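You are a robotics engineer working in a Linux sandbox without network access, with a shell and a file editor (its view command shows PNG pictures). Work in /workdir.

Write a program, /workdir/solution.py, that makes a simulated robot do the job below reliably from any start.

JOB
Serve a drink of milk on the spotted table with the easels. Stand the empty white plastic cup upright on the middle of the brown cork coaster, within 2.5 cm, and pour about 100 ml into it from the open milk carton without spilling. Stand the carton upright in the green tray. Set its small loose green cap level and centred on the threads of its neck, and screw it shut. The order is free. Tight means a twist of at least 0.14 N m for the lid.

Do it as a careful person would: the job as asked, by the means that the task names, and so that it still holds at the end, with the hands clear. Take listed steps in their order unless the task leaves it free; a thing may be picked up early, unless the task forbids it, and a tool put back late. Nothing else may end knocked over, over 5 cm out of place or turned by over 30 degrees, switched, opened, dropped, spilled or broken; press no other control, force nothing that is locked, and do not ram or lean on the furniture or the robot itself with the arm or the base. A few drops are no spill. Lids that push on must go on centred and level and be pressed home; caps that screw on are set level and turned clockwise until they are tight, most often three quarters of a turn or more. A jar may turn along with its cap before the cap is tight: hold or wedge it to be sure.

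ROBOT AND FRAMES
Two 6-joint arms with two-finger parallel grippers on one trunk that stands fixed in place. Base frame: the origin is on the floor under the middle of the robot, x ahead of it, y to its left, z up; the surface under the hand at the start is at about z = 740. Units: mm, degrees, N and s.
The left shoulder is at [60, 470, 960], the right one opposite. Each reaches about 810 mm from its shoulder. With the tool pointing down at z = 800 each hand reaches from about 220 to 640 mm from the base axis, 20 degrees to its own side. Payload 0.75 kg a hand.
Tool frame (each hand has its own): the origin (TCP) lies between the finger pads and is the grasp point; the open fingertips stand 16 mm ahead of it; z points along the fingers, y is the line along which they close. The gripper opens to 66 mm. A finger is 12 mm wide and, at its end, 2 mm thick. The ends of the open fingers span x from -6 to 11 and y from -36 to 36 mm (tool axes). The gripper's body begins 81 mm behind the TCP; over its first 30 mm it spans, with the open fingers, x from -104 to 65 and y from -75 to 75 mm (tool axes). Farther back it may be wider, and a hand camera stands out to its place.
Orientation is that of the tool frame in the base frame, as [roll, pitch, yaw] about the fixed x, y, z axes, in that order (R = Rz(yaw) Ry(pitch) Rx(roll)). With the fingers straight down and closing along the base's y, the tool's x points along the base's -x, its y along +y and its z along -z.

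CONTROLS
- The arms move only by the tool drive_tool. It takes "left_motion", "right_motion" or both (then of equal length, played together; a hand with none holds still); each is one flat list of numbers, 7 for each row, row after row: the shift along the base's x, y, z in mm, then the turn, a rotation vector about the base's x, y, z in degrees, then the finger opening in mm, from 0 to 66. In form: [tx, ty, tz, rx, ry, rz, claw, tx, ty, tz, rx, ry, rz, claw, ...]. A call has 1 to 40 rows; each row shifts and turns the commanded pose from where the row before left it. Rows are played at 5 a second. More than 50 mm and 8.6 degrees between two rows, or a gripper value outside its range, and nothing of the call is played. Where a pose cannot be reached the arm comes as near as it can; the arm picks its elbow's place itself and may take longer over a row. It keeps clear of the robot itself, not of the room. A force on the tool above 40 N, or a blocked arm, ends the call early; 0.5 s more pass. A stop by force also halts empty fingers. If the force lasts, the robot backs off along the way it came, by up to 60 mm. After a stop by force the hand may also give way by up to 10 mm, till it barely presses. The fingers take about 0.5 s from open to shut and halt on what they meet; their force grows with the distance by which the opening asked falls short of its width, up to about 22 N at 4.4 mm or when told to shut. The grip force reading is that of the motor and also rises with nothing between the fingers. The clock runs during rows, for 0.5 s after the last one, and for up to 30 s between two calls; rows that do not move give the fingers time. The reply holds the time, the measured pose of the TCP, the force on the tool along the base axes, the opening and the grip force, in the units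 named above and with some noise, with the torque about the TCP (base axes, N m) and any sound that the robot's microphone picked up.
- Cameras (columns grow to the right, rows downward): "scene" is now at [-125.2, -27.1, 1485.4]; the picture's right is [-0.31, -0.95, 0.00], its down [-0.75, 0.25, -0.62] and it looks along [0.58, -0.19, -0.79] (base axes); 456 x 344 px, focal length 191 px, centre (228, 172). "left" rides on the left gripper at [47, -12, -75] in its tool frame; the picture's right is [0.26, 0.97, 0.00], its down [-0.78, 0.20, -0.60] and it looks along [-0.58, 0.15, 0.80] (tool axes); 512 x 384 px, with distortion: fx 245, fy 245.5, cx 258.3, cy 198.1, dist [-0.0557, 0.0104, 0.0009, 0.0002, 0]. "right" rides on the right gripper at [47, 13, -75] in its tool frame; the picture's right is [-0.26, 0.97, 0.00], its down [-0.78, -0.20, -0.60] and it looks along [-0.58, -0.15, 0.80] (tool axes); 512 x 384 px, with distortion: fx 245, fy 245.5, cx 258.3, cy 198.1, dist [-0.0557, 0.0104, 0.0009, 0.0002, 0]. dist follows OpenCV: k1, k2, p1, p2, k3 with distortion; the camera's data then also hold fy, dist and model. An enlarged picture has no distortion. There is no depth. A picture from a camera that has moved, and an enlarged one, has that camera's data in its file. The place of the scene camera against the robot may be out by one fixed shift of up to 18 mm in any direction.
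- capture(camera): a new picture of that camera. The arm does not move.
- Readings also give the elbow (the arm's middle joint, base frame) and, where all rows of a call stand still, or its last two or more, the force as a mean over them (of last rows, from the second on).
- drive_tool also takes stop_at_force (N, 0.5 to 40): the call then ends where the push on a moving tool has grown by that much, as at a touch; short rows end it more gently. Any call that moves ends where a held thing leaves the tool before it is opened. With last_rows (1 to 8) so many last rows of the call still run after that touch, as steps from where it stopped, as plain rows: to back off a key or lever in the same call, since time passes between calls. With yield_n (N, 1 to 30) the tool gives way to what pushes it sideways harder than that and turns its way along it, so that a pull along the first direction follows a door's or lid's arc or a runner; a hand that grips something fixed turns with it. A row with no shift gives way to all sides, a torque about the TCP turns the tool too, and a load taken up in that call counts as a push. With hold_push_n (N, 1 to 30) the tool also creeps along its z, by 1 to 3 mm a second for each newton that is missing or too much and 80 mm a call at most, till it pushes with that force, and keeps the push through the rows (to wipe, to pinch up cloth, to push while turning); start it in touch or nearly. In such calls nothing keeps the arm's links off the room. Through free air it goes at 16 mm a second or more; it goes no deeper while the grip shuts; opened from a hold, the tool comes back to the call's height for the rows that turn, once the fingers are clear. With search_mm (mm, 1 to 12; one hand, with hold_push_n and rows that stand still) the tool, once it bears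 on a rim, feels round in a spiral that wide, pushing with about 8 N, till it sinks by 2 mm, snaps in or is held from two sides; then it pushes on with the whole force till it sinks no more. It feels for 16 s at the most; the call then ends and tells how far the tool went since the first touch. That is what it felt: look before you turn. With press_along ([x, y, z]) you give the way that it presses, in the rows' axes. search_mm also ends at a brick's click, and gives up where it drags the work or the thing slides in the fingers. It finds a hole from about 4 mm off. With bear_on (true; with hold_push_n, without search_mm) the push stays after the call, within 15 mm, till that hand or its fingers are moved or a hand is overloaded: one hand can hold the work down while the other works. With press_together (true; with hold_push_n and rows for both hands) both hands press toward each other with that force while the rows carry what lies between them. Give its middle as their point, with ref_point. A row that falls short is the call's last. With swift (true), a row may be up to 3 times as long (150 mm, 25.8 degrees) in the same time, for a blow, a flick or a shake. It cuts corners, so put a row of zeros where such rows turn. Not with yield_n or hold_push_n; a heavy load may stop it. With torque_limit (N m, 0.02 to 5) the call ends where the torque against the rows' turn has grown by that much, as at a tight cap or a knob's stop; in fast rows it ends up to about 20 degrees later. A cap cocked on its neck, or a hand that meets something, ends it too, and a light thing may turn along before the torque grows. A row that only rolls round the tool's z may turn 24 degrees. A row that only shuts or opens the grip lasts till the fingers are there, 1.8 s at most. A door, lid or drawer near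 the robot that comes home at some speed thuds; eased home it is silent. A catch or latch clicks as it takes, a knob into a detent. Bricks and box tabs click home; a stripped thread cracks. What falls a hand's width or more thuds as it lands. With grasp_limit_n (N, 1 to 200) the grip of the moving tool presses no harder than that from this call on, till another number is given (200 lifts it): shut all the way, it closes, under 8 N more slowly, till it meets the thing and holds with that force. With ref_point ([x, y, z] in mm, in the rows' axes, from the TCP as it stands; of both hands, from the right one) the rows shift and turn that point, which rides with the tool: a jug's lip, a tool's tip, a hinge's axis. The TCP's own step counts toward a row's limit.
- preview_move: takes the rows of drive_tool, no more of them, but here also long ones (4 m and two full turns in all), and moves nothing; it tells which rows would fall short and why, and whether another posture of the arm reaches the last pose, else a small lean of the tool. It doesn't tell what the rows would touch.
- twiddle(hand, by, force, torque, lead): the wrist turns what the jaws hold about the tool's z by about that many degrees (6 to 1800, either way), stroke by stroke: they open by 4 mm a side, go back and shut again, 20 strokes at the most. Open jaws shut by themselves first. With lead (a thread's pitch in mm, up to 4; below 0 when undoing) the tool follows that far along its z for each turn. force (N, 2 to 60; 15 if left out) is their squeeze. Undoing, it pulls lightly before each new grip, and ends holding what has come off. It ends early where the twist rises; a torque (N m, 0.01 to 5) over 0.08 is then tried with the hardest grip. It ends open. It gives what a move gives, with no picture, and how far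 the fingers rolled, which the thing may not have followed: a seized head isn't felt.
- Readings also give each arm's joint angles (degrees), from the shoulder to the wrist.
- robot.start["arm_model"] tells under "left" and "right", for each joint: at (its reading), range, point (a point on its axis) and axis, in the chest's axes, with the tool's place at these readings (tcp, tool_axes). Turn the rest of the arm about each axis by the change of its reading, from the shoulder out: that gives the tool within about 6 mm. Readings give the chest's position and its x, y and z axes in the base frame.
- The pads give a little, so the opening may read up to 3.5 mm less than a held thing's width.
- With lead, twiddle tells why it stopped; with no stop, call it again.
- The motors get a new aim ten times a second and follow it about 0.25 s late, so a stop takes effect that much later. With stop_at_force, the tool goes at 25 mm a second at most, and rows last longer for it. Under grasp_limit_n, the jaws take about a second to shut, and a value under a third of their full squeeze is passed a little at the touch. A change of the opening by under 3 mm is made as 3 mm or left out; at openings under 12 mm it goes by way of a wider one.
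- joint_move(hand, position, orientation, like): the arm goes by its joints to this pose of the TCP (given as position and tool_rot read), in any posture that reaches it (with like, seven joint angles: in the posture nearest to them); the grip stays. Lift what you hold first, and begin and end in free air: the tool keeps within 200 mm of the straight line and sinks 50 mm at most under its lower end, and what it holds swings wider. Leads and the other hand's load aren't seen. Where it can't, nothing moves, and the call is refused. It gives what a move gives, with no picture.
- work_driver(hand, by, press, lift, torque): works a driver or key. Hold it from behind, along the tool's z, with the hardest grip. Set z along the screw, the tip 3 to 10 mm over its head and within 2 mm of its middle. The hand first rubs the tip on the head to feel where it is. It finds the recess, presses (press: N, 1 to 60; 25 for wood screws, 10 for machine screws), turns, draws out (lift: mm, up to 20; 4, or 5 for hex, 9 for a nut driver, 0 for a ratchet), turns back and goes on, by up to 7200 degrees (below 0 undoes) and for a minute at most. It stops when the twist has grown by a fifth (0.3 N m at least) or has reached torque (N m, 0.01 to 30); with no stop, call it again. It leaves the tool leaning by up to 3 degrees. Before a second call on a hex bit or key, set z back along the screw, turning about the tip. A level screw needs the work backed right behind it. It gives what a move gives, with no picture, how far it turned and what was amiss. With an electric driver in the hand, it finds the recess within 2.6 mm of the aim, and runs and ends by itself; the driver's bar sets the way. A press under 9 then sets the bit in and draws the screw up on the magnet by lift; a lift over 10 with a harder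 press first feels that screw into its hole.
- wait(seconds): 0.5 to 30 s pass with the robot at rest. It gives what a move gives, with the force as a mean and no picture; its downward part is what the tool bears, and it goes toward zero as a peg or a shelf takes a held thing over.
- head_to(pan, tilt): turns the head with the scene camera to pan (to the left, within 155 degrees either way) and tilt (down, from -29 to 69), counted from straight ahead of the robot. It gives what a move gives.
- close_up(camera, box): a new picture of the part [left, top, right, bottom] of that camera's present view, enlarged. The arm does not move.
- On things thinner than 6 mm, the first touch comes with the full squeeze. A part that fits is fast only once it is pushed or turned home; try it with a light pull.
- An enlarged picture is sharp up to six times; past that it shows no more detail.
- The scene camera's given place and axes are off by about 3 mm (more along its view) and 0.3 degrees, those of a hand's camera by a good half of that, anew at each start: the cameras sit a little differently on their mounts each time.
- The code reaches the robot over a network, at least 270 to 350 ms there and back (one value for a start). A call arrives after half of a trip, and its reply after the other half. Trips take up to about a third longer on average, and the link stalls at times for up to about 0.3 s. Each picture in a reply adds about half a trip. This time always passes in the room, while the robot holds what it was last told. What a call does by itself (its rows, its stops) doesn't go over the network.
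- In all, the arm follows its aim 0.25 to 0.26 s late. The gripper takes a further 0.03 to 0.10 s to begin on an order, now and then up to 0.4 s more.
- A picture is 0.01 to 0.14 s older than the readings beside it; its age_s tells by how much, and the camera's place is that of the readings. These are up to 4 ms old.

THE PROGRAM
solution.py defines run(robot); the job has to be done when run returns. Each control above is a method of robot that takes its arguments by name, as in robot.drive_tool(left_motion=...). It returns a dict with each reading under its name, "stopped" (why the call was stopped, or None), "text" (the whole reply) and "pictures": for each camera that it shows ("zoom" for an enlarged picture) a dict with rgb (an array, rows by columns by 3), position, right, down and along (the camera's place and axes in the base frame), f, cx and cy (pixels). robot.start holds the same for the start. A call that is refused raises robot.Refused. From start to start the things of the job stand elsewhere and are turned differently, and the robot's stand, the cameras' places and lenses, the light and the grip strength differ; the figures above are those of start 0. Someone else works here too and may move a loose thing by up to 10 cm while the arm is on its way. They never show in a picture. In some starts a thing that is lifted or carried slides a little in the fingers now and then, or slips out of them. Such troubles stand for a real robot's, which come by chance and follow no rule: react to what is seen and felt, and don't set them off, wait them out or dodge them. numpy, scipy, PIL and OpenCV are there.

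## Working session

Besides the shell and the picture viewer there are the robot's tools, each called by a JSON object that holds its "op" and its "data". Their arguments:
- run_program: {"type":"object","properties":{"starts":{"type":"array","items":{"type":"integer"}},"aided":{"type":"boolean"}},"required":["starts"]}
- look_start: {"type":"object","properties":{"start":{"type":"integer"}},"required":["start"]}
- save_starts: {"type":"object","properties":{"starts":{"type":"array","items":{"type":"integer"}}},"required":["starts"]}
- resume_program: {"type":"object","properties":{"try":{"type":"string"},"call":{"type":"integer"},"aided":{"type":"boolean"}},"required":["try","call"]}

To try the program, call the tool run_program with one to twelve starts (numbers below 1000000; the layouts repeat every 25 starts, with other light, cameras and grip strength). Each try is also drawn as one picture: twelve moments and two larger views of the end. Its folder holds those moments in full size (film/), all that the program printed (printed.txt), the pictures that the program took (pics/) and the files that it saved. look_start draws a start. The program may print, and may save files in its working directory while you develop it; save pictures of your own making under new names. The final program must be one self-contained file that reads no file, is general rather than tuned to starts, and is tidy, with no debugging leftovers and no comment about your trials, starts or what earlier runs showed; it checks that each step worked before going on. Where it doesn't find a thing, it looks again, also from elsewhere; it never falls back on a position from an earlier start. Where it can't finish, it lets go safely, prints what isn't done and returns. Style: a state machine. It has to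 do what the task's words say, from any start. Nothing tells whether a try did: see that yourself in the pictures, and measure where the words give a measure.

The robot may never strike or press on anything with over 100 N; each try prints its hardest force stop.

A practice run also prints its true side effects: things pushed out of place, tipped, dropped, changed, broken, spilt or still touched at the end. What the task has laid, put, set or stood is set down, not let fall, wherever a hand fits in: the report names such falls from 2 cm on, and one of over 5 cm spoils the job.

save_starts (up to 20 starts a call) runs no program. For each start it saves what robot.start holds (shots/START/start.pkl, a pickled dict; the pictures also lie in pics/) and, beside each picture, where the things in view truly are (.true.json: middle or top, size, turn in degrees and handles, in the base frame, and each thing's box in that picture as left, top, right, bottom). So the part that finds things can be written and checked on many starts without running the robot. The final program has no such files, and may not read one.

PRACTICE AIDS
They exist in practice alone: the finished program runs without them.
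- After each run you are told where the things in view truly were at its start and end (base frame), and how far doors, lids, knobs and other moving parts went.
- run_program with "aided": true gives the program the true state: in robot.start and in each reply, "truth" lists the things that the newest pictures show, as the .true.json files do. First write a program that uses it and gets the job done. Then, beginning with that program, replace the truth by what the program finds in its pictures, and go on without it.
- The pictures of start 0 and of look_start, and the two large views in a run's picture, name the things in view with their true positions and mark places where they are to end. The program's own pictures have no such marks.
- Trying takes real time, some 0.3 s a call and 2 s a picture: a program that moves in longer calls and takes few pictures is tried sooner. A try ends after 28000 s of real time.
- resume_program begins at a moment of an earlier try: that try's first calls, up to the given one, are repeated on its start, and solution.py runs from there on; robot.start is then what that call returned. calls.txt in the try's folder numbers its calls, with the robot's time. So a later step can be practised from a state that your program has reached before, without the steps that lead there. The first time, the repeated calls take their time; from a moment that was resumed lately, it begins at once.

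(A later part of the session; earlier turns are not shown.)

View /workdir/view/b.png

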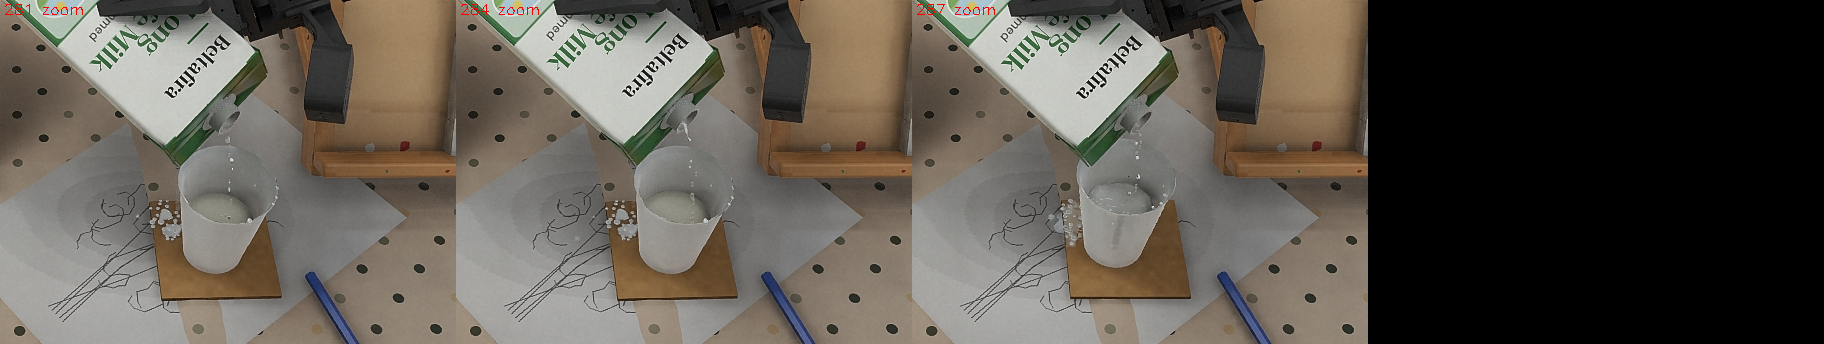

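View /workdir/view/a.png

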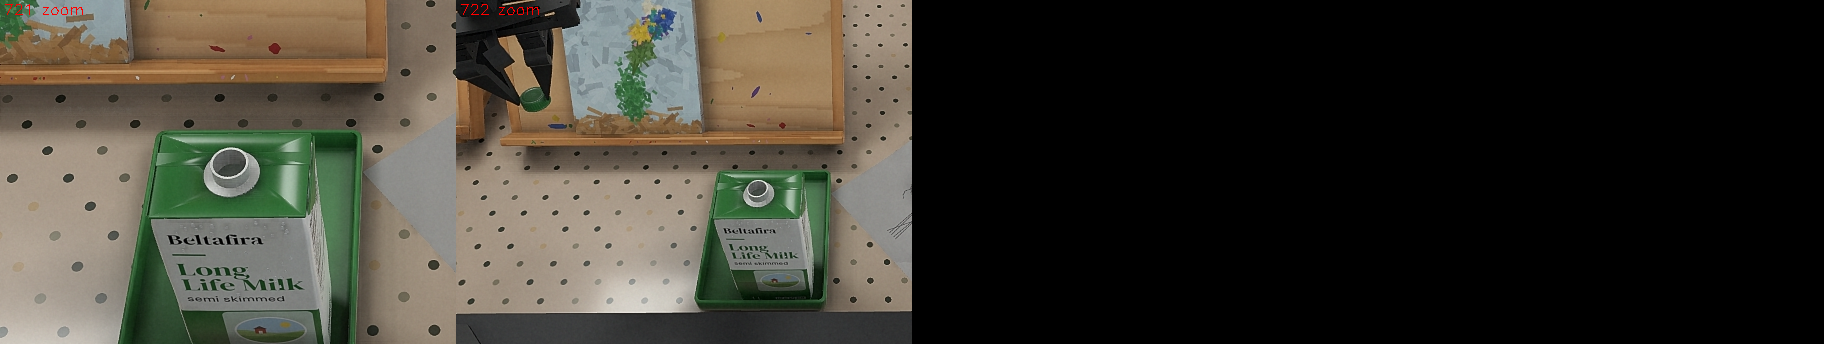

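```bash
cd /workdir && wc -l src/*.py && cat src/10_geometry.py src/20_cameras.py src/25_things.py
```

```text
   129 src/10_geometry.py
   189 src/20_cameras.py
   242 src/25_things.py
   339 src/30_arm.py
   146 src/40_room.py
    61 src/45_milk.py
   306 src/50_plan.py
   297 src/60_skills.py
   420 src/70_job.py
  2129 total
"""Serves a drink of milk: cup onto the coaster, 100 ml poured, carton into the tray, cap screwed on.

Units are mm, degrees and s. All places are kept in one table frame, which is tied to the
spots of the tablecloth: every picture that shows spots gives its camera's true pose, and
so corrects the arms' readings.
"""
import copy
from collections import Counter, namedtuple
from contextlib import suppress
from itertools import islice, product

import cv2
import numpy as np
from scipy import ndimage
from scipy.optimize import least_squares
from scipy.spatial.transform import Rotation

TABLE, PLATFORM = 740.0, 833.0
UP = np.array([0.0, 0.0, 1.0])


class Trouble(Exception):
    """A step did not work; it may be tried again."""


class Stopped(Trouble):
    """The robot ended a move early."""


class CupGone(Trouble):
    """The cup is no longer under the spout."""


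# ---------------------------------------------------------------- geometry

def turn(vector):
    return Rotation.from_rotvec(np.radians(vector)).as_matrix()


def turn_of(matrix):
    return np.degrees(Rotation.from_matrix(matrix).as_rotvec())


def about_z(angle):
    c, s = np.cos(np.radians(angle)), np.sin(np.radians(angle))
    return np.array([[c, -s, 0.0], [s, c, 0.0], [0.0, 0.0, 1.0]])


def about_y(angle):
    c, s = np.cos(np.radians(angle)), np.sin(np.radians(angle))
    return np.array([[c, 0.0, s], [0.0, 1.0, 0.0], [-s, 0.0, c]])


def wrap(angle):
    return (angle + 180) % 360 - 180


def length(vector):
    return np.linalg.norm(vector, axis=-1)


def unit(vector):
    return vector / length(vector)[..., None]


def heading_of(vector):
    return np.degrees(np.arctan2(vector[1], vector[0]))


def circle(radius, z=0.0, count=48):
    angles = np.arange(count) * 2 * np.pi / count
    return np.c_[radius * np.cos(angles), radius * np.sin(angles), np.full(count, z)]


def rectangle(half_x, half_y, z=0.0):
    return np.array([[half_x, half_y, z], [-half_x, half_y, z], [-half_x, -half_y, z], [half_x, -half_y, z]])


class Pose:
    """A place and an orientation; `a @ b` chains poses, `a.apply(x)` maps points."""

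    def __init__(self, p=(0.0, 0.0, 0.0), R=np.eye(3)):
        self.p, self.R = np.array(p, float), np.array(R, float)

    def __matmul__(self, other):
        return Pose(self.apply(other.p), self.R @ other.R)

    def apply(self, points):
        return np.asarray(points, float) @ self.R.T + self.p

    def local(self, points):
        return (np.asarray(points, float) - self.p) @ self.R

    def inverse(self):
        return Pose(-self.p @ self.R, self.R.T)

    def shifted(self, shift):
        return Pose(self.p + shift, self.R)

    def turned(self, vector):
        return Pose(self.p, turn(vector) @ self.R)

    def towards(self, other, part):
        return Pose(self.p + part * (other.p - self.p), turn(part * turn_of(other.R @ self.R.T)) @ self.R)

    def gap(self, other):
        """Shift and turn that lead to the other pose."""
        return np.r_[other.p - self.p, turn_of(other.R @ self.R.T)]

    def at_height(self, z):
        return Pose((*self.p[:2], z), self.R)

    @property
    def yaw(self):
        return heading_of(self.R[:, 0])

    @property
    def tilt(self):
        return np.degrees(np.arccos(np.clip(self.R[2, 2], -1, 1)))


def standing(x, y, z, yaw=0.0):
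    return Pose((x, y, z), about_z(yaw))


def aimed(point, heading, pitch, flipped=False):
    """Tool pose pointing along `heading`, `pitch` below the level; flipped has the camera on top."""
    return Pose(point, about_z(heading) @ about_y(90 + pitch) @ about_z(180 * flipped))


# ---------------------------------------------------------------- cameras and the cloth

class View:
    """A picture with its camera model."""

    def __init__(self, picture):
        self.rgb = np.ascontiguousarray(picture["rgb"], np.uint8)
        u, _, v = np.linalg.svd(np.array([picture["right"], picture["down"], picture["along"]], float).T)
        self.pose = Pose(picture["position"], u @ v)
        self.focal = np.array([picture["f"], picture.get("fy", picture["f"])], float)
        self.centre = np.array([picture["cx"], picture["cy"]], float) - 0.5
        self.dist = np.array(picture["dist"], float) if "dist" in picture else None
        self.size = np.array(self.rgb.shape[1::-1])

    def placed(self, pose):
        view = copy.copy(self)
        view.pose = pose
        return view

    def project(self, points):
        d = self.pose.local(points)
        depth = np.maximum(d[..., 2], 1e-3)
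        x, y = d[..., 0] / depth, d[..., 1] / depth
        if self.dist is not None:
            k1, k2, p1, p2, k3 = self.dist
            r2 = np.minimum(x * x + y * y, 3.0)
            gain = 1 + r2 * (k1 + r2 * (k2 + r2 * k3))
            skew_x, skew_y = np.clip(x, -2, 2), np.clip(y, -2, 2)
            x, y = (x * gain + 2 * p1 * skew_x * skew_y + p2 * (r2 + 2 * skew_x ** 2),
                    y * gain + 2 * p2 * skew_x * skew_y + p1 * (r2 + 2 * skew_y ** 2))
        return np.clip(np.stack([x, y], -1) * self.focal + self.centre, -2e4, 2e4)

    def rays(self, pixels):
        flat = (np.asarray(pixels, float) - self.centre) / self.focal
        if self.dist is not None:
            flat = cv2.undistortPoints(flat.reshape(-1, 1, 2), np.eye(3), self.dist).reshape(flat.shape)
        return unit(np.concatenate([flat, np.ones(flat.shape[:-1] + (1,))], -1) @ self.pose.R.T)

    def on_level(self, pixels, z):
        rays = self.rays(pixels)
        return self.pose.p + rays * ((z - self.pose.p[2]) / rays[..., 2])[..., None]

    def shows(self, pixels, margin=1):
        return np.all((pixels >= margin) & (pixels <= self.size - 1 - margin), -1)

    def box(self, point, radius):
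        """The part of the picture, in its own shape, that holds a ball round the point."""
        depth = max(self.pose.local(point)[2], radius)
        half = self.size / 2 * np.clip(2 * radius * self.focal[0] / depth / self.size[1], 1 / 6, 1)
        middle = np.clip(self.project(point), half, self.size - half)
        return [int(round(x)) for x in (*(middle - half), *(middle + half))]

    def sample(self, pixels):
        grid = np.asarray(pixels, np.float32)
        return cv2.remap(self.rgb.astype(np.float32), grid[..., 0], grid[..., 1], cv2.INTER_LINEAR,
                         borderMode=cv2.BORDER_REPLICATE)

    def from_above(self, low, high, z, step):
        """The level z as a map: colours, the points they belong to, and where the picture covers it."""
        x, y = np.meshgrid(np.arange(low[0], high[0], step), np.arange(low[1], high[1], step), indexing="ij")
        points = np.stack([x, y, np.full(x.shape, float(z))], -1)
        pixels = self.project(points)
        return self.sample(pixels), points, self.shows(pixels)


def disc(radius):
    return cv2.getStructuringElement(cv2.MORPH_ELLIPSE, (2 * radius + 1, 2 * radius + 1))


class Cloth:
    """The tablecloth's lattice of spots. The spots' differing shades tell one from the other."""

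    CELL = 43.7 * np.array([[0.0, 1.0], [0.6, 0.5]])
    INDEX = np.linalg.inv(CELL)

    def __init__(self):
        self.origin = None
        self.known = []

    @staticmethod
    def spots(view):
        """Rays to the spots in a picture."""
        step = 1.25
        colour, points, covered = view.from_above((100, -800), (900, 800), TABLE, step)
        colour = cv2.GaussianBlur(colour, (0, 0), 0.8)
        red = colour[..., 0]
        dark = 1 - red / np.maximum(cv2.morphologyEx(red, cv2.MORPH_CLOSE, disc(7)), 1)
        _, _, stats, centres = cv2.connectedComponentsWithStats(((dark > 0.15) & covered).astype(np.uint8))
        rows, cols = np.mgrid[-9:10, -9:10]
        radius = np.hypot(rows, cols)
        ring, core = (radius > 6.5) & (radius < 9), radius < 6.5
        found = []
        for stat, centre in zip(stats[1:], centres[1:]):
            col, row = np.round(centre).astype(int)
            patch = np.s_[row - 9:row + 10, col - 9:col + 10]
            if not 12 < stat[4] < 130 or max(stat[2:4]) > 17 or min(row, col) < 9:
                continue
            if covered[patch].shape != ring.shape or not covered[patch][ring].all():
                continue
            around = colour[patch][ring]
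            r, g, b = around.mean(0)
            if around[:, 0].min() < 0.72 * r or r < 55 or b < 0.6 * r or g > 1.1 * r:
                continue
            depth = dark[patch] * core
            weight = np.maximum(depth - 0.4 * depth.max(), 0)
            found.append(points[row, col] + step * np.array([(weight * rows).sum(), (weight * cols).sum(), 0]) / weight.sum())
        return unit(np.reshape(found, (-1, 3)) - view.pose.p)

    @classmethod
    def nearest(cls, points):
        """Indices of the lattice nodes nearest to points."""
        corners = np.floor(points @ cls.INDEX)[:, None] + np.array([[0, 0], [0, 1], [1, 0], [1, 1]])
        best = np.argmin(length(corners @ cls.CELL - points[:, None]), 1)
        return corners[np.arange(len(points)), best]

    @classmethod
    def fit(cls, rays, height, doubt):
        """Turn, place (up to a lattice step) and height of a camera, and how well they are known."""
        def ground(x):
            d = rays @ turn(x[3:]).T
            return x[:2] - d[:, :2] / d[:, 2:] * x[2]

        angles = np.linspace(-doubt, doubt, 2 * int(max(doubt, 2.5) + 0.5) + 1)
        turns = np.stack(np.meshgrid(angles, angles, angles), -1).reshape(-1, 3)
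        d = np.einsum("nij,kj->nki", turn(turns), rays)
        phase = -d[..., :2] / d[..., 2:] @ (2 * np.pi * np.c_[cls.INDEX, cls.INDEX.sum(1)])
        guesses = []
        for h in height + height * np.linspace(-0.036, 0.036, 7):
            waves = np.exp(1j * (phase * h).astype(np.float32)).sum(1)
            strength = np.abs(waves).sum(1)
            for i in np.argsort(-strength)[:2]:
                guesses.append((strength[i], np.r_[-np.angle(waves[i, :2]) / (2 * np.pi) @ cls.CELL, h, turns[i]]))
        best = None
        for _, x in sorted(guesses, key=lambda guess: -guess[0])[:4]:
            for scale in (3.0, 1.5, 0.7, 0.4):
                nodes = cls.nearest(ground(x))
                result = least_squares(lambda x: (ground(x) - nodes @ cls.CELL).ravel(), x,
                                       loss="cauchy", f_scale=scale, max_nfev=15)
                x = result.x
            miss = length(result.fun.reshape(-1, 2))
            score = np.exp(-miss ** 2 / 2).sum()
            if best is None or score > best[0]:
                spread = 0.2 * np.linalg.inv(result.jac.T @ result.jac + 1e-6 * np.eye(6))
                best = score, x, spread, np.sum(miss < 1.2)
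        return best[1:]

    def shades(self, view):
        """Brightness of each spot against the cloth round it; nan where it is hidden."""
        nodes = self.origin + np.mgrid[-35:20, 0:36].reshape(2, -1).T @ self.CELL
        pixels = view.project(np.c_[nodes, np.full(len(nodes), TABLE)][:, None] + np.r_[[[0, 0, 0]], circle(10, 0, 8)])
        red = view.sample(pixels)[..., 0]
        around = red[:, 1:].mean(1)
        plain = view.shows(pixels).all(1) & (red[:, 1:].min(1) > 0.8 * around) & (around > 70)
        return np.where(plain, red[:, 0] / np.maximum(around, 1), np.nan)

    def likeness(self, views, camera):
        total = 0.0
        for seen in (self.shades(view.placed(camera)) for view in views):
            for known in self.known:
                both = np.isfinite(seen + known)
                if both.sum() > 10:
                    total += np.corrcoef(seen[both], known[both])[0, 1] * both.sum() / 10
        return total

    def locate(self, views, doubt, reach):
        """True pose and covariance of the camera that took the views, or None if the spots don't tell.

        The views' own pose may be out by `doubt` degrees and by `reach` mm. The first camera fixes the frame.
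        """
        guess = views[0].pose
        rays = np.concatenate([self.spots(view) for view in views])
        if len(rays) < 12:
            return None
        x, spread, agreeing = self.fit(rays, guess.p[2] - TABLE, doubt)
        if agreeing < max(12, 0.4 * len(rays)) or length(x[3:]) > 2 * doubt + 1:
            return None
        R = turn(x[3:]) @ guess.R
        if self.origin is None:
            self.origin = guess.p[:2] - x[:2]
            self.known = [self.shades(view.placed(Pose((*guess.p[:2], TABLE + x[2]), R))) for view in views]
        steps = self.nearest((guess.p[:2] - self.origin - x[:2])[None]) + np.mgrid[-2:3, -2:3].reshape(2, -1).T
        cameras = [Pose((*place, TABLE + x[2]), R) for place in self.origin + x[:2] + steps @ self.CELL
                   if length(place - guess.p[:2]) < reach]
        if len(cameras) > 1:
            scores = [self.likeness(views, camera) - (2 * length((camera.p - guess.p)[:2]) / reach) ** 2 / 2 for camera in cameras]
            second, best = np.argsort(scores)[-2:]
            cameras = [cameras[best]] if scores[best] - scores[second] > 1.5 else []
        return (cameras[0], spread) if cameras else None


# ---------------------------------------------------------------- finding things

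def logs(rgb):
    return np.log(rgb + 8.0)


def green(rgb):
    light = logs(rgb)
    return np.clip((light[..., 1] - np.maximum(light[..., 0], light[..., 2])) / 0.3, 0, 1)


def pale(rgb):
    return 1 - green(rgb)


def brown(rgb):
    light = logs(rgb)
    return np.clip((light[..., 0] - light[..., 2] - 0.38) / 0.3, 0, 1) * (rgb[..., 0] > rgb[..., 1])


def black(rgb):
    return -rgb.max(-1) / 150


def silhouette(corners, view, pose):
    """Points along the outline of a convex body, in its own frame, and the outward normals across the sight lines."""
    hull = cv2.convexHull(view.project(pose.apply(corners)).astype(np.float32), returnPoints=False)[:, 0]
    points, tangents = [], []
    for start, end in zip(corners[hull], corners[np.roll(hull, -1)]):
        count = int(length(end - start) / 2.5) + 1
        points.append(start + (np.arange(count) + 0.5)[:, None] / count * (end - start))
        tangents.append(np.tile(end - start, (count, 1)))
    points = np.concatenate(points)
    return points, unit(np.cross(np.concatenate(tangents) @ pose.R.T, pose.apply(points) - view.pose.p))


def trace(view, points, normals, shade, reach):
    """How far out the edge lies across each outline point, how strong it is, and whether that place is in view.

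    The edge is the steepest change of colour near to where `shade` falls; with no shade, anywhere.
    """
    pixel = np.mean(length(points - view.pose.p)) / view.focal[0]
    reach = max(reach, 1.5 * pixel)
    step = max(pixel / 2, reach / 20)
    offsets = step * np.arange(-int(reach / step) - 4, int(reach / step) + 5)
    pixels = view.project(points[:, None] + offsets[:, None] * normals[:, None])
    colour = cv2.GaussianBlur(view.sample(pixels), (5, 3), 1.0, sigmaY=0.7)
    steep = strength = length(colour[:, :-4] - colour[:, 4:]) / 45
    if shade is not None:
        strength = ndimage.maximum_filter1d(shade(colour[:, :-4]) - shade(colour[:, 4:]), 7, axis=1)
        steep = steep * np.maximum(strength, 0)
    offsets, rows = offsets[2:-2], np.arange(len(points))
    peak = 1 + np.argmax((steep * np.exp(-0.5 * (offsets / reach) ** 2))[:, 1:-1], 1)
    before, at, after = (steep[rows, peak + i] for i in (-1, 0, 1))
    finer = np.clip(0.5 * (after - before) / np.maximum(2 * at - before - after, 1e-6), -1, 1)
    return offsets[peak] + step * finer, strength[rows, peak], view.shows(pixels).all(1) & ((colour.max(2).min(1) > 38) | (shade is black))


def hidden(view, points, hiders):
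    """Which points lie behind any of the convex bodies that are given by their corners."""
    pixels = view.project(points)
    behind = np.zeros(pixels.shape[:-1], bool)
    for corners in hiders:
        hull = cv2.convexHull(view.project(corners).astype(np.float32))[:, 0]
        edges = np.roll(hull, -1, 0) - hull
        inward = np.c_[-edges[:, 1], edges[:, 0]]
        behind |= np.all(pixels @ inward.T > np.sum(hull * inward, 1), -1)
    return behind


def plan_view(views, z, hiders=(), step=2.0):
    """The work area at one level, seen from above: colours, their points, and where anything is known."""
    maps = [view.from_above((160, -520), (760, 520), z, step) for view in views]
    colour, points, known = np.zeros_like(maps[0][0]), maps[0][1], np.zeros_like(maps[0][2])
    for view, (part, _, covered) in zip(views, maps):
        covered = covered & ~hidden(view, points, hiders)
        colour[covered] = part[covered]
        known |= covered
    return colour, points, known


class Shape:
    """A thing's convex parts, each with the shade that tells it from what lies round it."""

    def __init__(self, *parts):
        self.parts = parts

    def fit(self, pose, views, doubt=(5, 5, 0, 0, 0, 5), reaches=(6, 4, 2.5, 1.5, 1.5), hiders=()):
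        """The pose at which the outlines lie on the pictures' edges, and the share of them that does.

        `doubt` tells how far the given pose may be out, along and about its own axes.
        """
        start, share = pose, 0.0
        axes = np.kron(np.eye(2), pose.R)
        stiffness = axes @ np.diag(1 / np.maximum(np.array(doubt, float), 1e-3) ** 2) @ axes.T
        for reach in reaches:
            rows, misses, grains, total, visible = [], [], [], 0, 0
            for view in views:
                for corners, shade in self.parts:
                    points, normals = silhouette(corners, view, pose)
                    points = pose.apply(points)
                    miss, strength, shown = trace(view, points, normals, shade, reach)
                    shown &= ~hidden(view, points, hiders)
                    good = shown & (strength > 0.15)
                    rows.append(np.c_[normals, np.radians(np.cross(points - pose.p, normals))][good])
                    misses.append(miss[good])
                    grains.append(np.maximum(length(points[good] - view.pose.p) / view.focal[0], 1.0))
                    total, visible = total + len(points), visible + shown.sum()
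            rows, misses, grains = map(np.concatenate, (rows, misses, grains))
            change = np.zeros(6)
            for _ in range(6):
                weights = 1 / (1 + ((misses - rows @ change) / (0.35 * reach * grains)) ** 2) ** 2
                change = np.linalg.solve(rows.T * weights @ rows + stiffness,
                                         rows.T * weights @ misses + stiffness @ pose.gap(start))
            pose = pose.shifted(change[:3]).turned(change[3:])
            share = np.sum(np.abs(misses - rows @ change) < 0.8 * grains) / max(visible, 0.7 * total)
        return pose, share

    def refit(self, pose, view, doubt, hiders=()):
        """Fits a held thing, which may have slid in the fingers: downward or, if it is tipped over, either way."""
        fits = []
        for slide in (0, 6, 13, 20, 29) if pose.tilt < 85 else (0, 6, -7, 13, -14, 20):
            fitted, share = self.fit(pose @ Pose(-slide * UP), [view], doubt, hiders=hiders)
            fits.append((share - 0.1 * (slide != 0), fitted, share))
            if share > 0.6:
                break
        return max(fits, key=lambda fit: fit[0])[1:]


class Kind(Shape):
    """A thing that stands on the table: its outlines, its box, and its look from above at one level."""

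    def __init__(self, name, parts, size, level, round_=False, hole=0.0):
        super().__init__(*parts)
        self.name, self.level, self.round, self.hole = name, level, round_, hole
        self.half = np.array(size, float) / 2

    def corners(self, pose, margin=0.0):
        half_x, half_y, half_z = self.half + margin
        if self.round:
            return pose.apply(np.r_[circle(half_x, 2 * half_z - margin, 16), circle(0.7 * half_x, 0, 16)])
        return pose.apply(np.r_[rectangle(half_x, half_y), rectangle(half_x, half_y, 2 * half_z - margin)])

    def scores(self, colour, known, yaw):
        """How well the plan view, at each place, has the thing's colour inside its outline and not outside."""
        reach = int(length(self.half[:2]) / 2) + 8
        x, y = np.moveaxis(2.0 * np.moveaxis(np.mgrid[-reach:reach + 1, -reach:reach + 1], 0, -1) @ about_z(yaw)[:2, :2], -1, 0)
        radius = np.hypot(x, y)
        out = radius - self.half[0] if self.round else np.maximum(abs(x) - self.half[0], abs(y) - self.half[1])
        shade = self.parts[0][1]
        if shade is None:
            return rim_scores(colour, known, abs(out) < 1.5, np.arctan2(y, x))
        zones = [((out < -1) & (radius >= 1.4 * self.hole), 1.0), ((out > 3) & (out < 13), -1.0), (radius < self.hole, -0.6)]
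        zones = [(zone, weight) for zone, weight in zones if zone.any()]
        kernel = sum(weight * zone / zone.sum() for zone, weight in zones) / sum(abs(weight) for _, weight in zones)
        return cv2.filter2D((2 * shade(colour) - 1) * known, -1, kernel, borderType=cv2.BORDER_CONSTANT)

    def search(self, views, hiders, possible):
        """The best fitting pose at the `possible` places in the views and the share of its outline that is seen, or None."""
        colour, points, known = plan_view(views, TABLE + self.level, hiders)
        yaws = [0] if self.round else np.arange(0, 180, 7.5)
        scores = np.array([self.scores(colour, known, yaw) for yaw in yaws])
        best, found = scores.max(0) * possible(points), []
        for _ in range(3):
            row, col = np.unravel_index(np.argmax(best), best.shape)
            if best[row, col] < 0.3:
                break
            guess = standing(*points[row, col, :2], TABLE, yaws[np.argmax(scores[:, row, col])])
            showing = [view for view in views if view.shows(view.project(points[row, col]), -30)]
            pose, share = self.fit(guess, showing, hiders=hiders)
            found.append((best[row, col] + share, pose, share))
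            best[max(row - 10, 0):row + 11, max(col - 10, 0):col + 11] = 0
        return max(found, key=lambda option: option[0])[1:] if found else None


def rim_scores(colour, known, ring, angles):
    """How well the plan view's edges, at each place, run along a ring."""
    light = cv2.GaussianBlur(logs(colour), (0, 0), 0.7)
    slope = cv2.Sobel(light, -1, 0, 1) + 1j * cv2.Sobel(light, -1, 1, 0)
    edge = (slope ** 2).sum(-1) / ((abs(slope) ** 2).sum(-1) + 0.02) * cv2.erode(known.astype(np.uint8), disc(2))
    return sum(cv2.filter2D(part, -1, ring * wave(2 * angles) / ring.sum(), borderType=cv2.BORDER_CONSTANT)
               for part, wave in ((edge.real.astype(np.float32), np.cos), (edge.imag.astype(np.float32), np.sin)))


FLAP_TIP, CARTON_TOP, NECK_TOP, NECK_RADIUS, LIP_RADIUS = 163.5, 192.0, 203.5, 10.7, 9.25
CUP_HEIGHT, CUP_RADIUS, CUP_FOOT = 83.0, 35.0, 22.8
CAP_HEIGHT, TRAY_FLOOR, COASTER_HEIGHT = 11.0, 4.0, 4.0

NECK = np.r_[circle(16.2, CARTON_TOP + 0.8), circle(NECK_RADIUS, NECK_TOP)]
CARTON = Kind("carton", [(rectangle(44.7, 29.2, CARTON_TOP), green), (NECK, pale)], (90, 61, CARTON_TOP), CARTON_TOP, hole=13.0)
CUP = Kind("cup", [(circle(CUP_RADIUS, CUP_HEIGHT), None), (np.r_[circle(CUP_RADIUS, CUP_HEIGHT), circle(CUP_FOOT)], None)],
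           (70, 70, CUP_HEIGHT), CUP_HEIGHT, round_=True)
COASTER = Kind("coaster", [(np.r_[rectangle(44.7, 44.7), rectangle(44.7, 44.7, COASTER_HEIGHT)], brown)], (90, 90, 4), 3.0)
TRAY = Kind("tray", [(np.r_[rectangle(100, 80), rectangle(100, 80, 25)], green)], (204, 160, 25), 13.0)
CAP = Kind("cap", [(np.r_[circle(13.7, 0.7), circle(13.4, 8.5), circle(12.3, CAP_HEIGHT - 0.5)], green)], (28, 28, CAP_HEIGHT), 6.0, round_=True)
KINDS = CARTON, CUP, TRAY, COASTER, CAP
CARTON_BODY = Shape((np.r_[rectangle(44.7, 29.5, 5), rectangle(44.7, 29.5, CARTON_TOP)], None))
FINGERS = Shape(*[(np.array([[-1.7, 33.1, 16], [8.7, 33.1, 16], [11.5, 46.5, -4], [-8.5, 34.9, -4]]) * (1, side, 1), black)
                  for side in (1, -1)])


def flap_shift(view, carton):
    """How far below its place the tip of the green flap shows on the carton's near, narrow face, if that is plain."""
    heights = np.arange(65.0, CARTON_TOP)
    pixels = view.project(carton.apply([[(-45.5, y, z) for y in range(-5, 6)] for z in heights]))
    flap = ndimage.binary_opening(((green(view.sample(pixels)) > 0.5) & view.shows(pixels)).any(1), np.ones(4))
    shift = FLAP_TIP - heights[np.argmax(flap)]
    return shift if flap.any() and shift > 6 else 0.0


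def shows_cap(view, carton):
    """Whether the green cap, not the white neck, tops the carton."""
    return green(view.sample(view.project(carton.apply([circle(radius, NECK_TOP + 1) for radius in (4, 8)])))).mean() > 0.35


def find_platform(view):
    """How far forward the robot's plain platform reaches."""
    colour, points, _ = view.from_above((148, 20), (205, 320), PLATFORM, 1.0)
    light = np.median(logs(colour), 1)
    changes = length(light[4:] - light[:-4]) > 0.1
    return points[np.argmax(changes) + 4, 0, 0] if changes.any() else points[-1, 0, 0]


def find_easels(views, hiders=()):
    """The front and the two ends of each easel's ledge, as (x, least y, most y). Wood close to the robot is the floor."""
    colour, points, known = plan_view(views, TABLE + 35, hiders)
    known &= (colour.max(-1) > 75) | (green(colour) > 0.5)
    wood = ((brown(colour) > 0.4) & known & (points[..., 0] > 280)).astype(np.uint8)
    wood = cv2.morphologyEx(wood, cv2.MORPH_CLOSE, np.ones((1, 5), np.uint8))
    bars = cv2.morphologyEx(wood, cv2.MORPH_OPEN, np.ones((3, 70), np.uint8))
    count, labels = cv2.connectedComponents(bars)
    ledges = []
    for label in range(1, count):
        front = np.argmax((labels == label).any(1))
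        band = (labels[front:front + 12] == label).any(0)
        runs, _ = ndimage.label(band | ~known[front:front + 12].any(0))
        ends = points[front, np.isin(runs, runs[band]), 1][[0, -1]]
        ledges.append((points[front, 0, 0], *ends))
    return [(x, low, high) for x, low, high in ledges
            if not any(other[0] < x and other[1] < (low + high) / 2 < other[2] for other in ledges)]
```

```bash
cd /workdir && cat src/60_skills.py
```

```text
# ---------------------------------------------------------------- looking and handling

class Eyes:
    """Keeps track of where the things stand."""

    SURE = {CARTON: 0.55, CUP: 0.5, TRAY: 0.35, COASTER: 0.35, CAP: 0.55}

    def __init__(self, robot):
        self.robot, self.cloth, self.at = robot, Cloth(), {}
        self.arms = self.right, self.left = Arm(robot, "right"), Arm(robot, "left")
        self.scene = self.furniture = None

    @property
    def room(self):
        room = self.furniture
        for kind, pose in self.at.items():
            room = room.changed(kind, pose)
        return room

    def zoom(self, point, radius):
        reply = self.robot.close_up(camera="scene", box=self.scene.box(np.array(point, float), radius))
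        return View(reply["pictures"]["zoom"]).placed(self.scene.pose)

    def zoom_on(self, kind, pose):
        return self.zoom(pose.apply(kind.level * UP), length(kind.half[:2]))

    def overview(self):
        return [self.zoom((430, y, TABLE), 250) for y in (260, -260)]

    def sight(self, arm):
        """A picture from a hand's camera, by which its readings are corrected as well."""
        picture = self.robot.capture(camera=arm.side)["pictures"][arm.side]
        if not arm.load or arm.load.grasp.kind is CAP:
            arm.sight(picture, self.cloth)
        return arm.view(picture)

    def hiders(self, kind, arms=True):
        """The tall things that may stand in front of this one, and the arms that hang over it."""
        poses = {**{arm.load.grasp.kind: arm.carried for arm in self.arms if arm.load}, **self.at}
        taller = {CARTON: (), CUP: (CARTON,)}.get(kind, (CARTON, CUP))
        hulls = [hull for arm in self.arms if arms for hull in arm.hulls()] + [self.furniture.brink] * arms
        return hulls + [tall.corners(poses[tall], 1) for tall in taller if tall in poses]

    def in_sight(self, kind):
        """The share of a thing's outline that nothing hides from the scene camera."""
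        outline = self.at[kind].apply(silhouette(kind.parts[0][0], self.scene, self.at[kind])[0])
        return 1 - hidden(self.scene, outline, self.hiders(kind)).mean()

    def level(self, kind, pose):
        """The height on which a thing stands at that place."""
        for support, top in ((TRAY, TRAY_FLOOR), (COASTER, COASTER_HEIGHT)):
            if kind not in (TRAY, COASTER) and support in self.at:
                if np.all(np.abs(self.at[support].local(pose.p)[:2]) < support.half[:2]):
                    return TABLE + top
        return TABLE

    def confirm(self, kind, guess, enough, view=None):
        """Takes the thing's pose from a close view of the guessed place, if enough of its outline shows there."""
        pose = standing(*guess.p[:2], self.level(kind, guess), guess.yaw)
        pose, share = kind.fit(pose, [view or self.zoom_on(kind, pose)], hiders=self.hiders(kind, view is None))
        if share > enough:
            self.at[kind] = pose
        return share > enough

    def search(self, kind, views, by_hand=False, enough=0.0):
        """Looks for a thing all over the table or, if it had a place, round that."""
        def possible(points):
            near = length((points - self.at[kind].p)[..., :2]) < 140 if kind in self.at else True
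            return near & self.furniture.vacant(points)

        found = kind.search(views, self.hiders(kind, not by_hand), possible)
        return found is not None and self.confirm(kind, found[0], max(self.SURE[kind], enough), views[0] if by_hand else None)

    def find(self, kind):
        """Looks for a thing where it was, then elsewhere. One whose place is hidden has stayed, unless it shows plainly."""
        if kind not in self.at:
            return self.search(kind, self.overview())
        sight = self.in_sight(kind)
        if sight > 0.3 and self.confirm(kind, self.at[kind], (self.SURE[kind] + 0.12) * min(sight / 0.8, 1)):
            return True
        return self.search(kind, self.overview(), enough=0.55 * (sight < 0.45)) or sight < 0.45

    def still_there(self, kind):
        """Raises if the thing is seen elsewhere than it was; tells whether it was found at all."""
        before, found = self.at[kind], self.find(kind)
        if length(self.at[kind].p - before.p) > 8:
            raise Trouble(f"the {kind.name} has been moved")
        return found

    def check_load(self, arm):
        """Makes sure that the hand still has its load, and learns from the hand's camera how that lies; tells whether it could."""
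        grasp = arm.load.grasp
        if not arm.holds:
            raise Trouble(f"the {grasp.kind.name} has slipped out")
        view = self.sight(arm)
        if grasp in SIDE_GRASPS:
            pose, share = CARTON_BODY.fit(arm.carried, [view], (6, 2, 0, 0, 6, 0))
            pose = pose if share > 0.25 else arm.carried
            arm.learn(pose @ Pose(-flap_shift(view, pose) * UP))
            return share > 0.25
        pose, share = grasp.kind.refit(arm.carried, view, (4, 4, 4, grasp.sway, grasp.sway, 2 * (not grasp.kind.round)))
        arm.learn(pose if share > 0.4 else arm.carried)
        return share > 0.4

    def check_carton(self, arm, view):
        """Learns from afar how far the carton has slid lengthwise, which its long edges don't tell the hand's camera.

        Along the line of sight the likeliest place is taken. What is left across the carton lies with the arm's readings.
        """
        expected, top = arm.carried, CARTON_TOP * UP
        pose, share = CARTON.refit(expected, view, (3, 3, 6, 0.5, 0.5, 0.5), arm.hulls())
        shift, sight = expected.local(pose.apply(top)) - top, top - expected.local(view.pose.p)
        weighted = sight * (1, 1, 0.1)
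        shift -= sight * (weighted @ shift) / (weighted @ sight)
        if share > 0.27:
            arm.learn(expected @ Pose(shift[2] * UP))
        if share > 0.6 and length(shift[:2]) > 2:
            arm.align(expected.R[:, :2] @ shift[:2])
        return share > 0.27


class Hands(Eyes):
    """Moves the arms about, takes things and sets them down."""

    PARKING = {"right": (250, -560, 1080), "left": (230, 400, 1080)}
    LOOKOUTS = {"right": [(320, -260, 1040), (240, -80, 1020)], "left": [(220, 220, 1040), (260, 80, 1020)]}

    def other(self, arm):
        """The other arm and its load, as balls."""
        other = self.left if arm is self.right else self.right
        aloft = other.load and other.load.grasp.kind not in self.at
        load = other.carried.apply(surface(other.load.grasp.kind)) if aloft else np.zeros((0, 3))
        return np.r_[other.balls(other.q, other.opening), np.c_[load, np.full(len(load), 5.0)]]

    def free(self):
        return [arm for arm in self.arms if not arm.load]

    @staticmethod
    def swing(arm, q):
        """Goes straight to a posture; rows can't steer a straight wrist, so that stretch is left to joint moves."""
        path = np.linspace(arm.q, q, 30)
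        straight = np.flatnonzero(abs(path[:, 4]) < 16)
        if len(straight):
            first, last = max(straight[0] - 1, 0), min(straight[-1] + 1, len(path) - 1)
            if first:
                arm.follow(path[:first + 1], 1.15)
            for stop in np.linspace(path[first], path[last], int(np.abs(path[last] - path[first])[:3].max() / 35) + 2)[1:]:
                arm.jump(stop)
            path = path[last:]
        if len(path) > 1:
            arm.follow(path, 1.15)

    def travel(self, arm, goal, target=None):
        """Takes an empty hand to a posture. Bound for a `target`, it stops short to check on that and on its readings."""
        route = self.room.route(arm, goal, self.other(arm))
        if route is None:
            raise Trouble("no free way for the arm")
        for q in route[:-1]:
            self.swing(arm, q)
        if target:
            pose, there = arm.tool(goal), arm.balls(goal, 0)[:, :3]
            far = [q for q in np.linspace(arm.q, goal, 60)[5:] if length(arm.balls(q, 0)[:, :3] - there).max() > 70]
            if far:
                self.swing(arm, far[-1])
                self.sight(arm)
                goal = arm.chain.solve(pose.shifted(-arm.error[6:]), goal)
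            if self.at[target].p[2] < TABLE + CARTON_TOP:
                self.still_there(target)
        self.swing(arm, goal)

    def hover(self, arm, point):
        """Takes an empty hand, pointing down, to a place high above the table."""
        pose = aimed(point, 0, 90)
        if not arm.postures(pose):
            raise Trouble("the arm does not reach there")
        if length(arm.pose.gap(pose)) > 30:
            self.travel(arm, max(arm.postures(pose), key=lambda q: q[4]))

    def park(self):
        for arm in self.free()[::-1]:
            self.hover(arm, self.PARKING[arm.side])

    def lookouts(self, arm):
        """Places for a hand to look from: first over what the carton hides from the scene camera."""
        if CARTON not in self.at:
            return self.LOOKOUTS[arm.side]
        x, y, _ = self.scene.on_level(self.scene.project(self.at[CARTON].apply(0.7 * CARTON_TOP * UP)), TABLE)
        return [(x - back, y + aside, 1040) for back, aside in ((35, 0), (90, -100), (90, 100))] + self.LOOKOUTS[arm.side]

    def look_round(self, kind):
        """Looks for a thing with the free hands' cameras."""
        for arm in (self.free() if kind is not CAP else self.free()[::-1]):
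            for point in self.lookouts(arm):
                with suppress(Trouble):
                    self.hover(arm, point)
                    if self.search(kind, [self.sight(arm)], by_hand=True, enough=0.6 * (kind is CUP)):
                        break
            self.park()
            if kind in self.at:
                return
        raise Trouble(f"the {kind.name} can't be found")

    def aim(self, arm, grasp, pose):
        """The pose of a thing as the hand's camera sees it from close by. From the side, other edges compete with the carton's."""
        kind, view = grasp.kind, self.sight(arm)
        doubt = 5, 5, grasp.depth_doubt, 0, 0, 2 * (not kind.round)
        fits = [grasp.shape.fit(pose, [view], doubt, (9, 6, 4, 2.5, 1.5, 1.5))]
        if grasp in SIDE_GRASPS:
            fits += [grasp.shape.fit(pose @ Pose((0, aside, 0)), [view], doubt, (2.5, 1.5, 1.5)) for aside in range(-6, 7, 2)]
        seen, share = max(fits, key=lambda fit: fit[1] - 0.02 * abs(pose.local(fit[0].p)[0]))
        if share < 0.35:
            raise Trouble(f"the {kind.name} is not in front of the hand")
        return seen

    def take(self, pick):
        """Grips a thing where it stands. A grasp that fails ranks lower from then on."""
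        arm, grasp, pose = pick.arm, pick.grasp, pick.pose
        arm.claw = grasp.opening
        grasp.penalty += 5
        self.travel(arm, pick.before, grasp.kind)
        arm.exit = arm.pose, grasp.opening
        for part, within in grasp.stops:
            pose = self.aim(arm, grasp, pose)
            stop = pose @ grasp.tool.shifted(part * grasp.way)
            arm.go(stop, speed=0.35, within=within)
            if length(arm.pose.p - stop.p) > 7.5:
                raise Trouble(f"the fingers did not get round the {grasp.kind.name}")
        arm.grip(0, grasp.force)
        if not grasp.holds(arm.opening):
            raise Trouble(f"the {grasp.kind.name} is not between the fingers")
        if grasp in SIDE_GRASPS:
            self.still_there(CARTON)
        grasp.penalty -= 5
        arm.load, arm.exit, self.at[grasp.kind] = Load(grasp, pose.inverse() @ arm.pose, pose), None, pose

    def check_hold(self, arm):
        """Checks the load; tells whether it lies about as it was taken, which a carton held by its sides has to show."""
        seen = self.check_load(arm)
        if arm.load.grasp not in SIDE_GRASPS:
            return True
        return self.check_carton(arm, self.zoom_on(CARTON, arm.carried)) or seen

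    def carry(self, arm, carry):
        """Lifts the load and carries it on; one that doesn't come up well is put back."""
        kind, slide = arm.load.grasp.kind, arm.slide
        stood = self.at.pop(kind, None)
        for pose in carry.slide:
            arm.go(pose, speed=0.25, free=False)
        if stood:
            arm.load = arm.load._replace(origin=standing(*arm.carried.p[:2], self.level(kind, arm.carried), arm.carried.yaw))
        arm.go(carry.poses[0], speed=0.4, within=5)
        weak = arm.pose.p[2] < carry.poses[0].p[2] - 10
        if weak:
            arm.strength = min(arm.strength, arm.burden(arm.q)) - 0.3
            arm.relax()
        firm = self.check_hold(arm) and not arm.slipping
        if stood and kind is not CAP and (weak or not firm):
            arm.leniency += 0.15
            self.set_down(arm, arm.load.origin)
            self.release(arm)
            raise Trouble(f"the {kind.name} did not come up with the hand")
        arm.go(*[pose.shifted(max(arm.slide - slide, 0) * UP) for pose in carry.poses[1:]], speed=0.7)
        self.check_hold(arm)

    def carry_to(self, arm, goals):
        """Carries the load to above the first goal that there is a good way to; returns that goal."""
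        grasp, hold, _ = arm.load
        room = self.room.changed(grasp.kind)
        ways = ((plan_carry(room, arm, arm.q, grasp.kind, hold, goal, self.other(arm)), goal) for goal in goals)
        best = best_of(carry and (carry.merit, carry, goal) for carry, goal in ways)
        if best is None:
            raise Trouble(f"no free way for the {grasp.kind.name}")
        self.carry(arm, best[1])
        return best[2]

    def set_down(self, arm, goal):
        """Lowers the load onto a place below it. The carton is felt to stand; a light thing would give way first."""
        kind, tool = arm.load.grasp.kind, goal @ arm.load.hold
        arm.go(tool.shifted(9 * UP), speed=0.35)
        if kind is not CARTON:
            arm.go(tool.shifted(-0.5 * UP), speed=0.25, free=False)
        elif not arm.lower(arm.carried.p[2] - goal.p[2], 5.0):
            raise Trouble("the carton finds nothing to stand on")
        arm.relax()
        self.at[kind] = standing(*arm.carried.p[:2], goal.p[2], arm.carried.yaw)

    def release(self, arm):
        """Opens the hand and backs it out the way it came."""
        if arm.load:
            grasp = arm.load.grasp
            arm.load, arm.exit = None, (arm.pose @ grasp.tool.inverse() @ grasp.before, grasp.opening)
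        if arm.exit:
            (pose, opening), arm.exit = arm.exit, None
            arm.grip(opening)
            arm.go(pose, speed=0.4)
```

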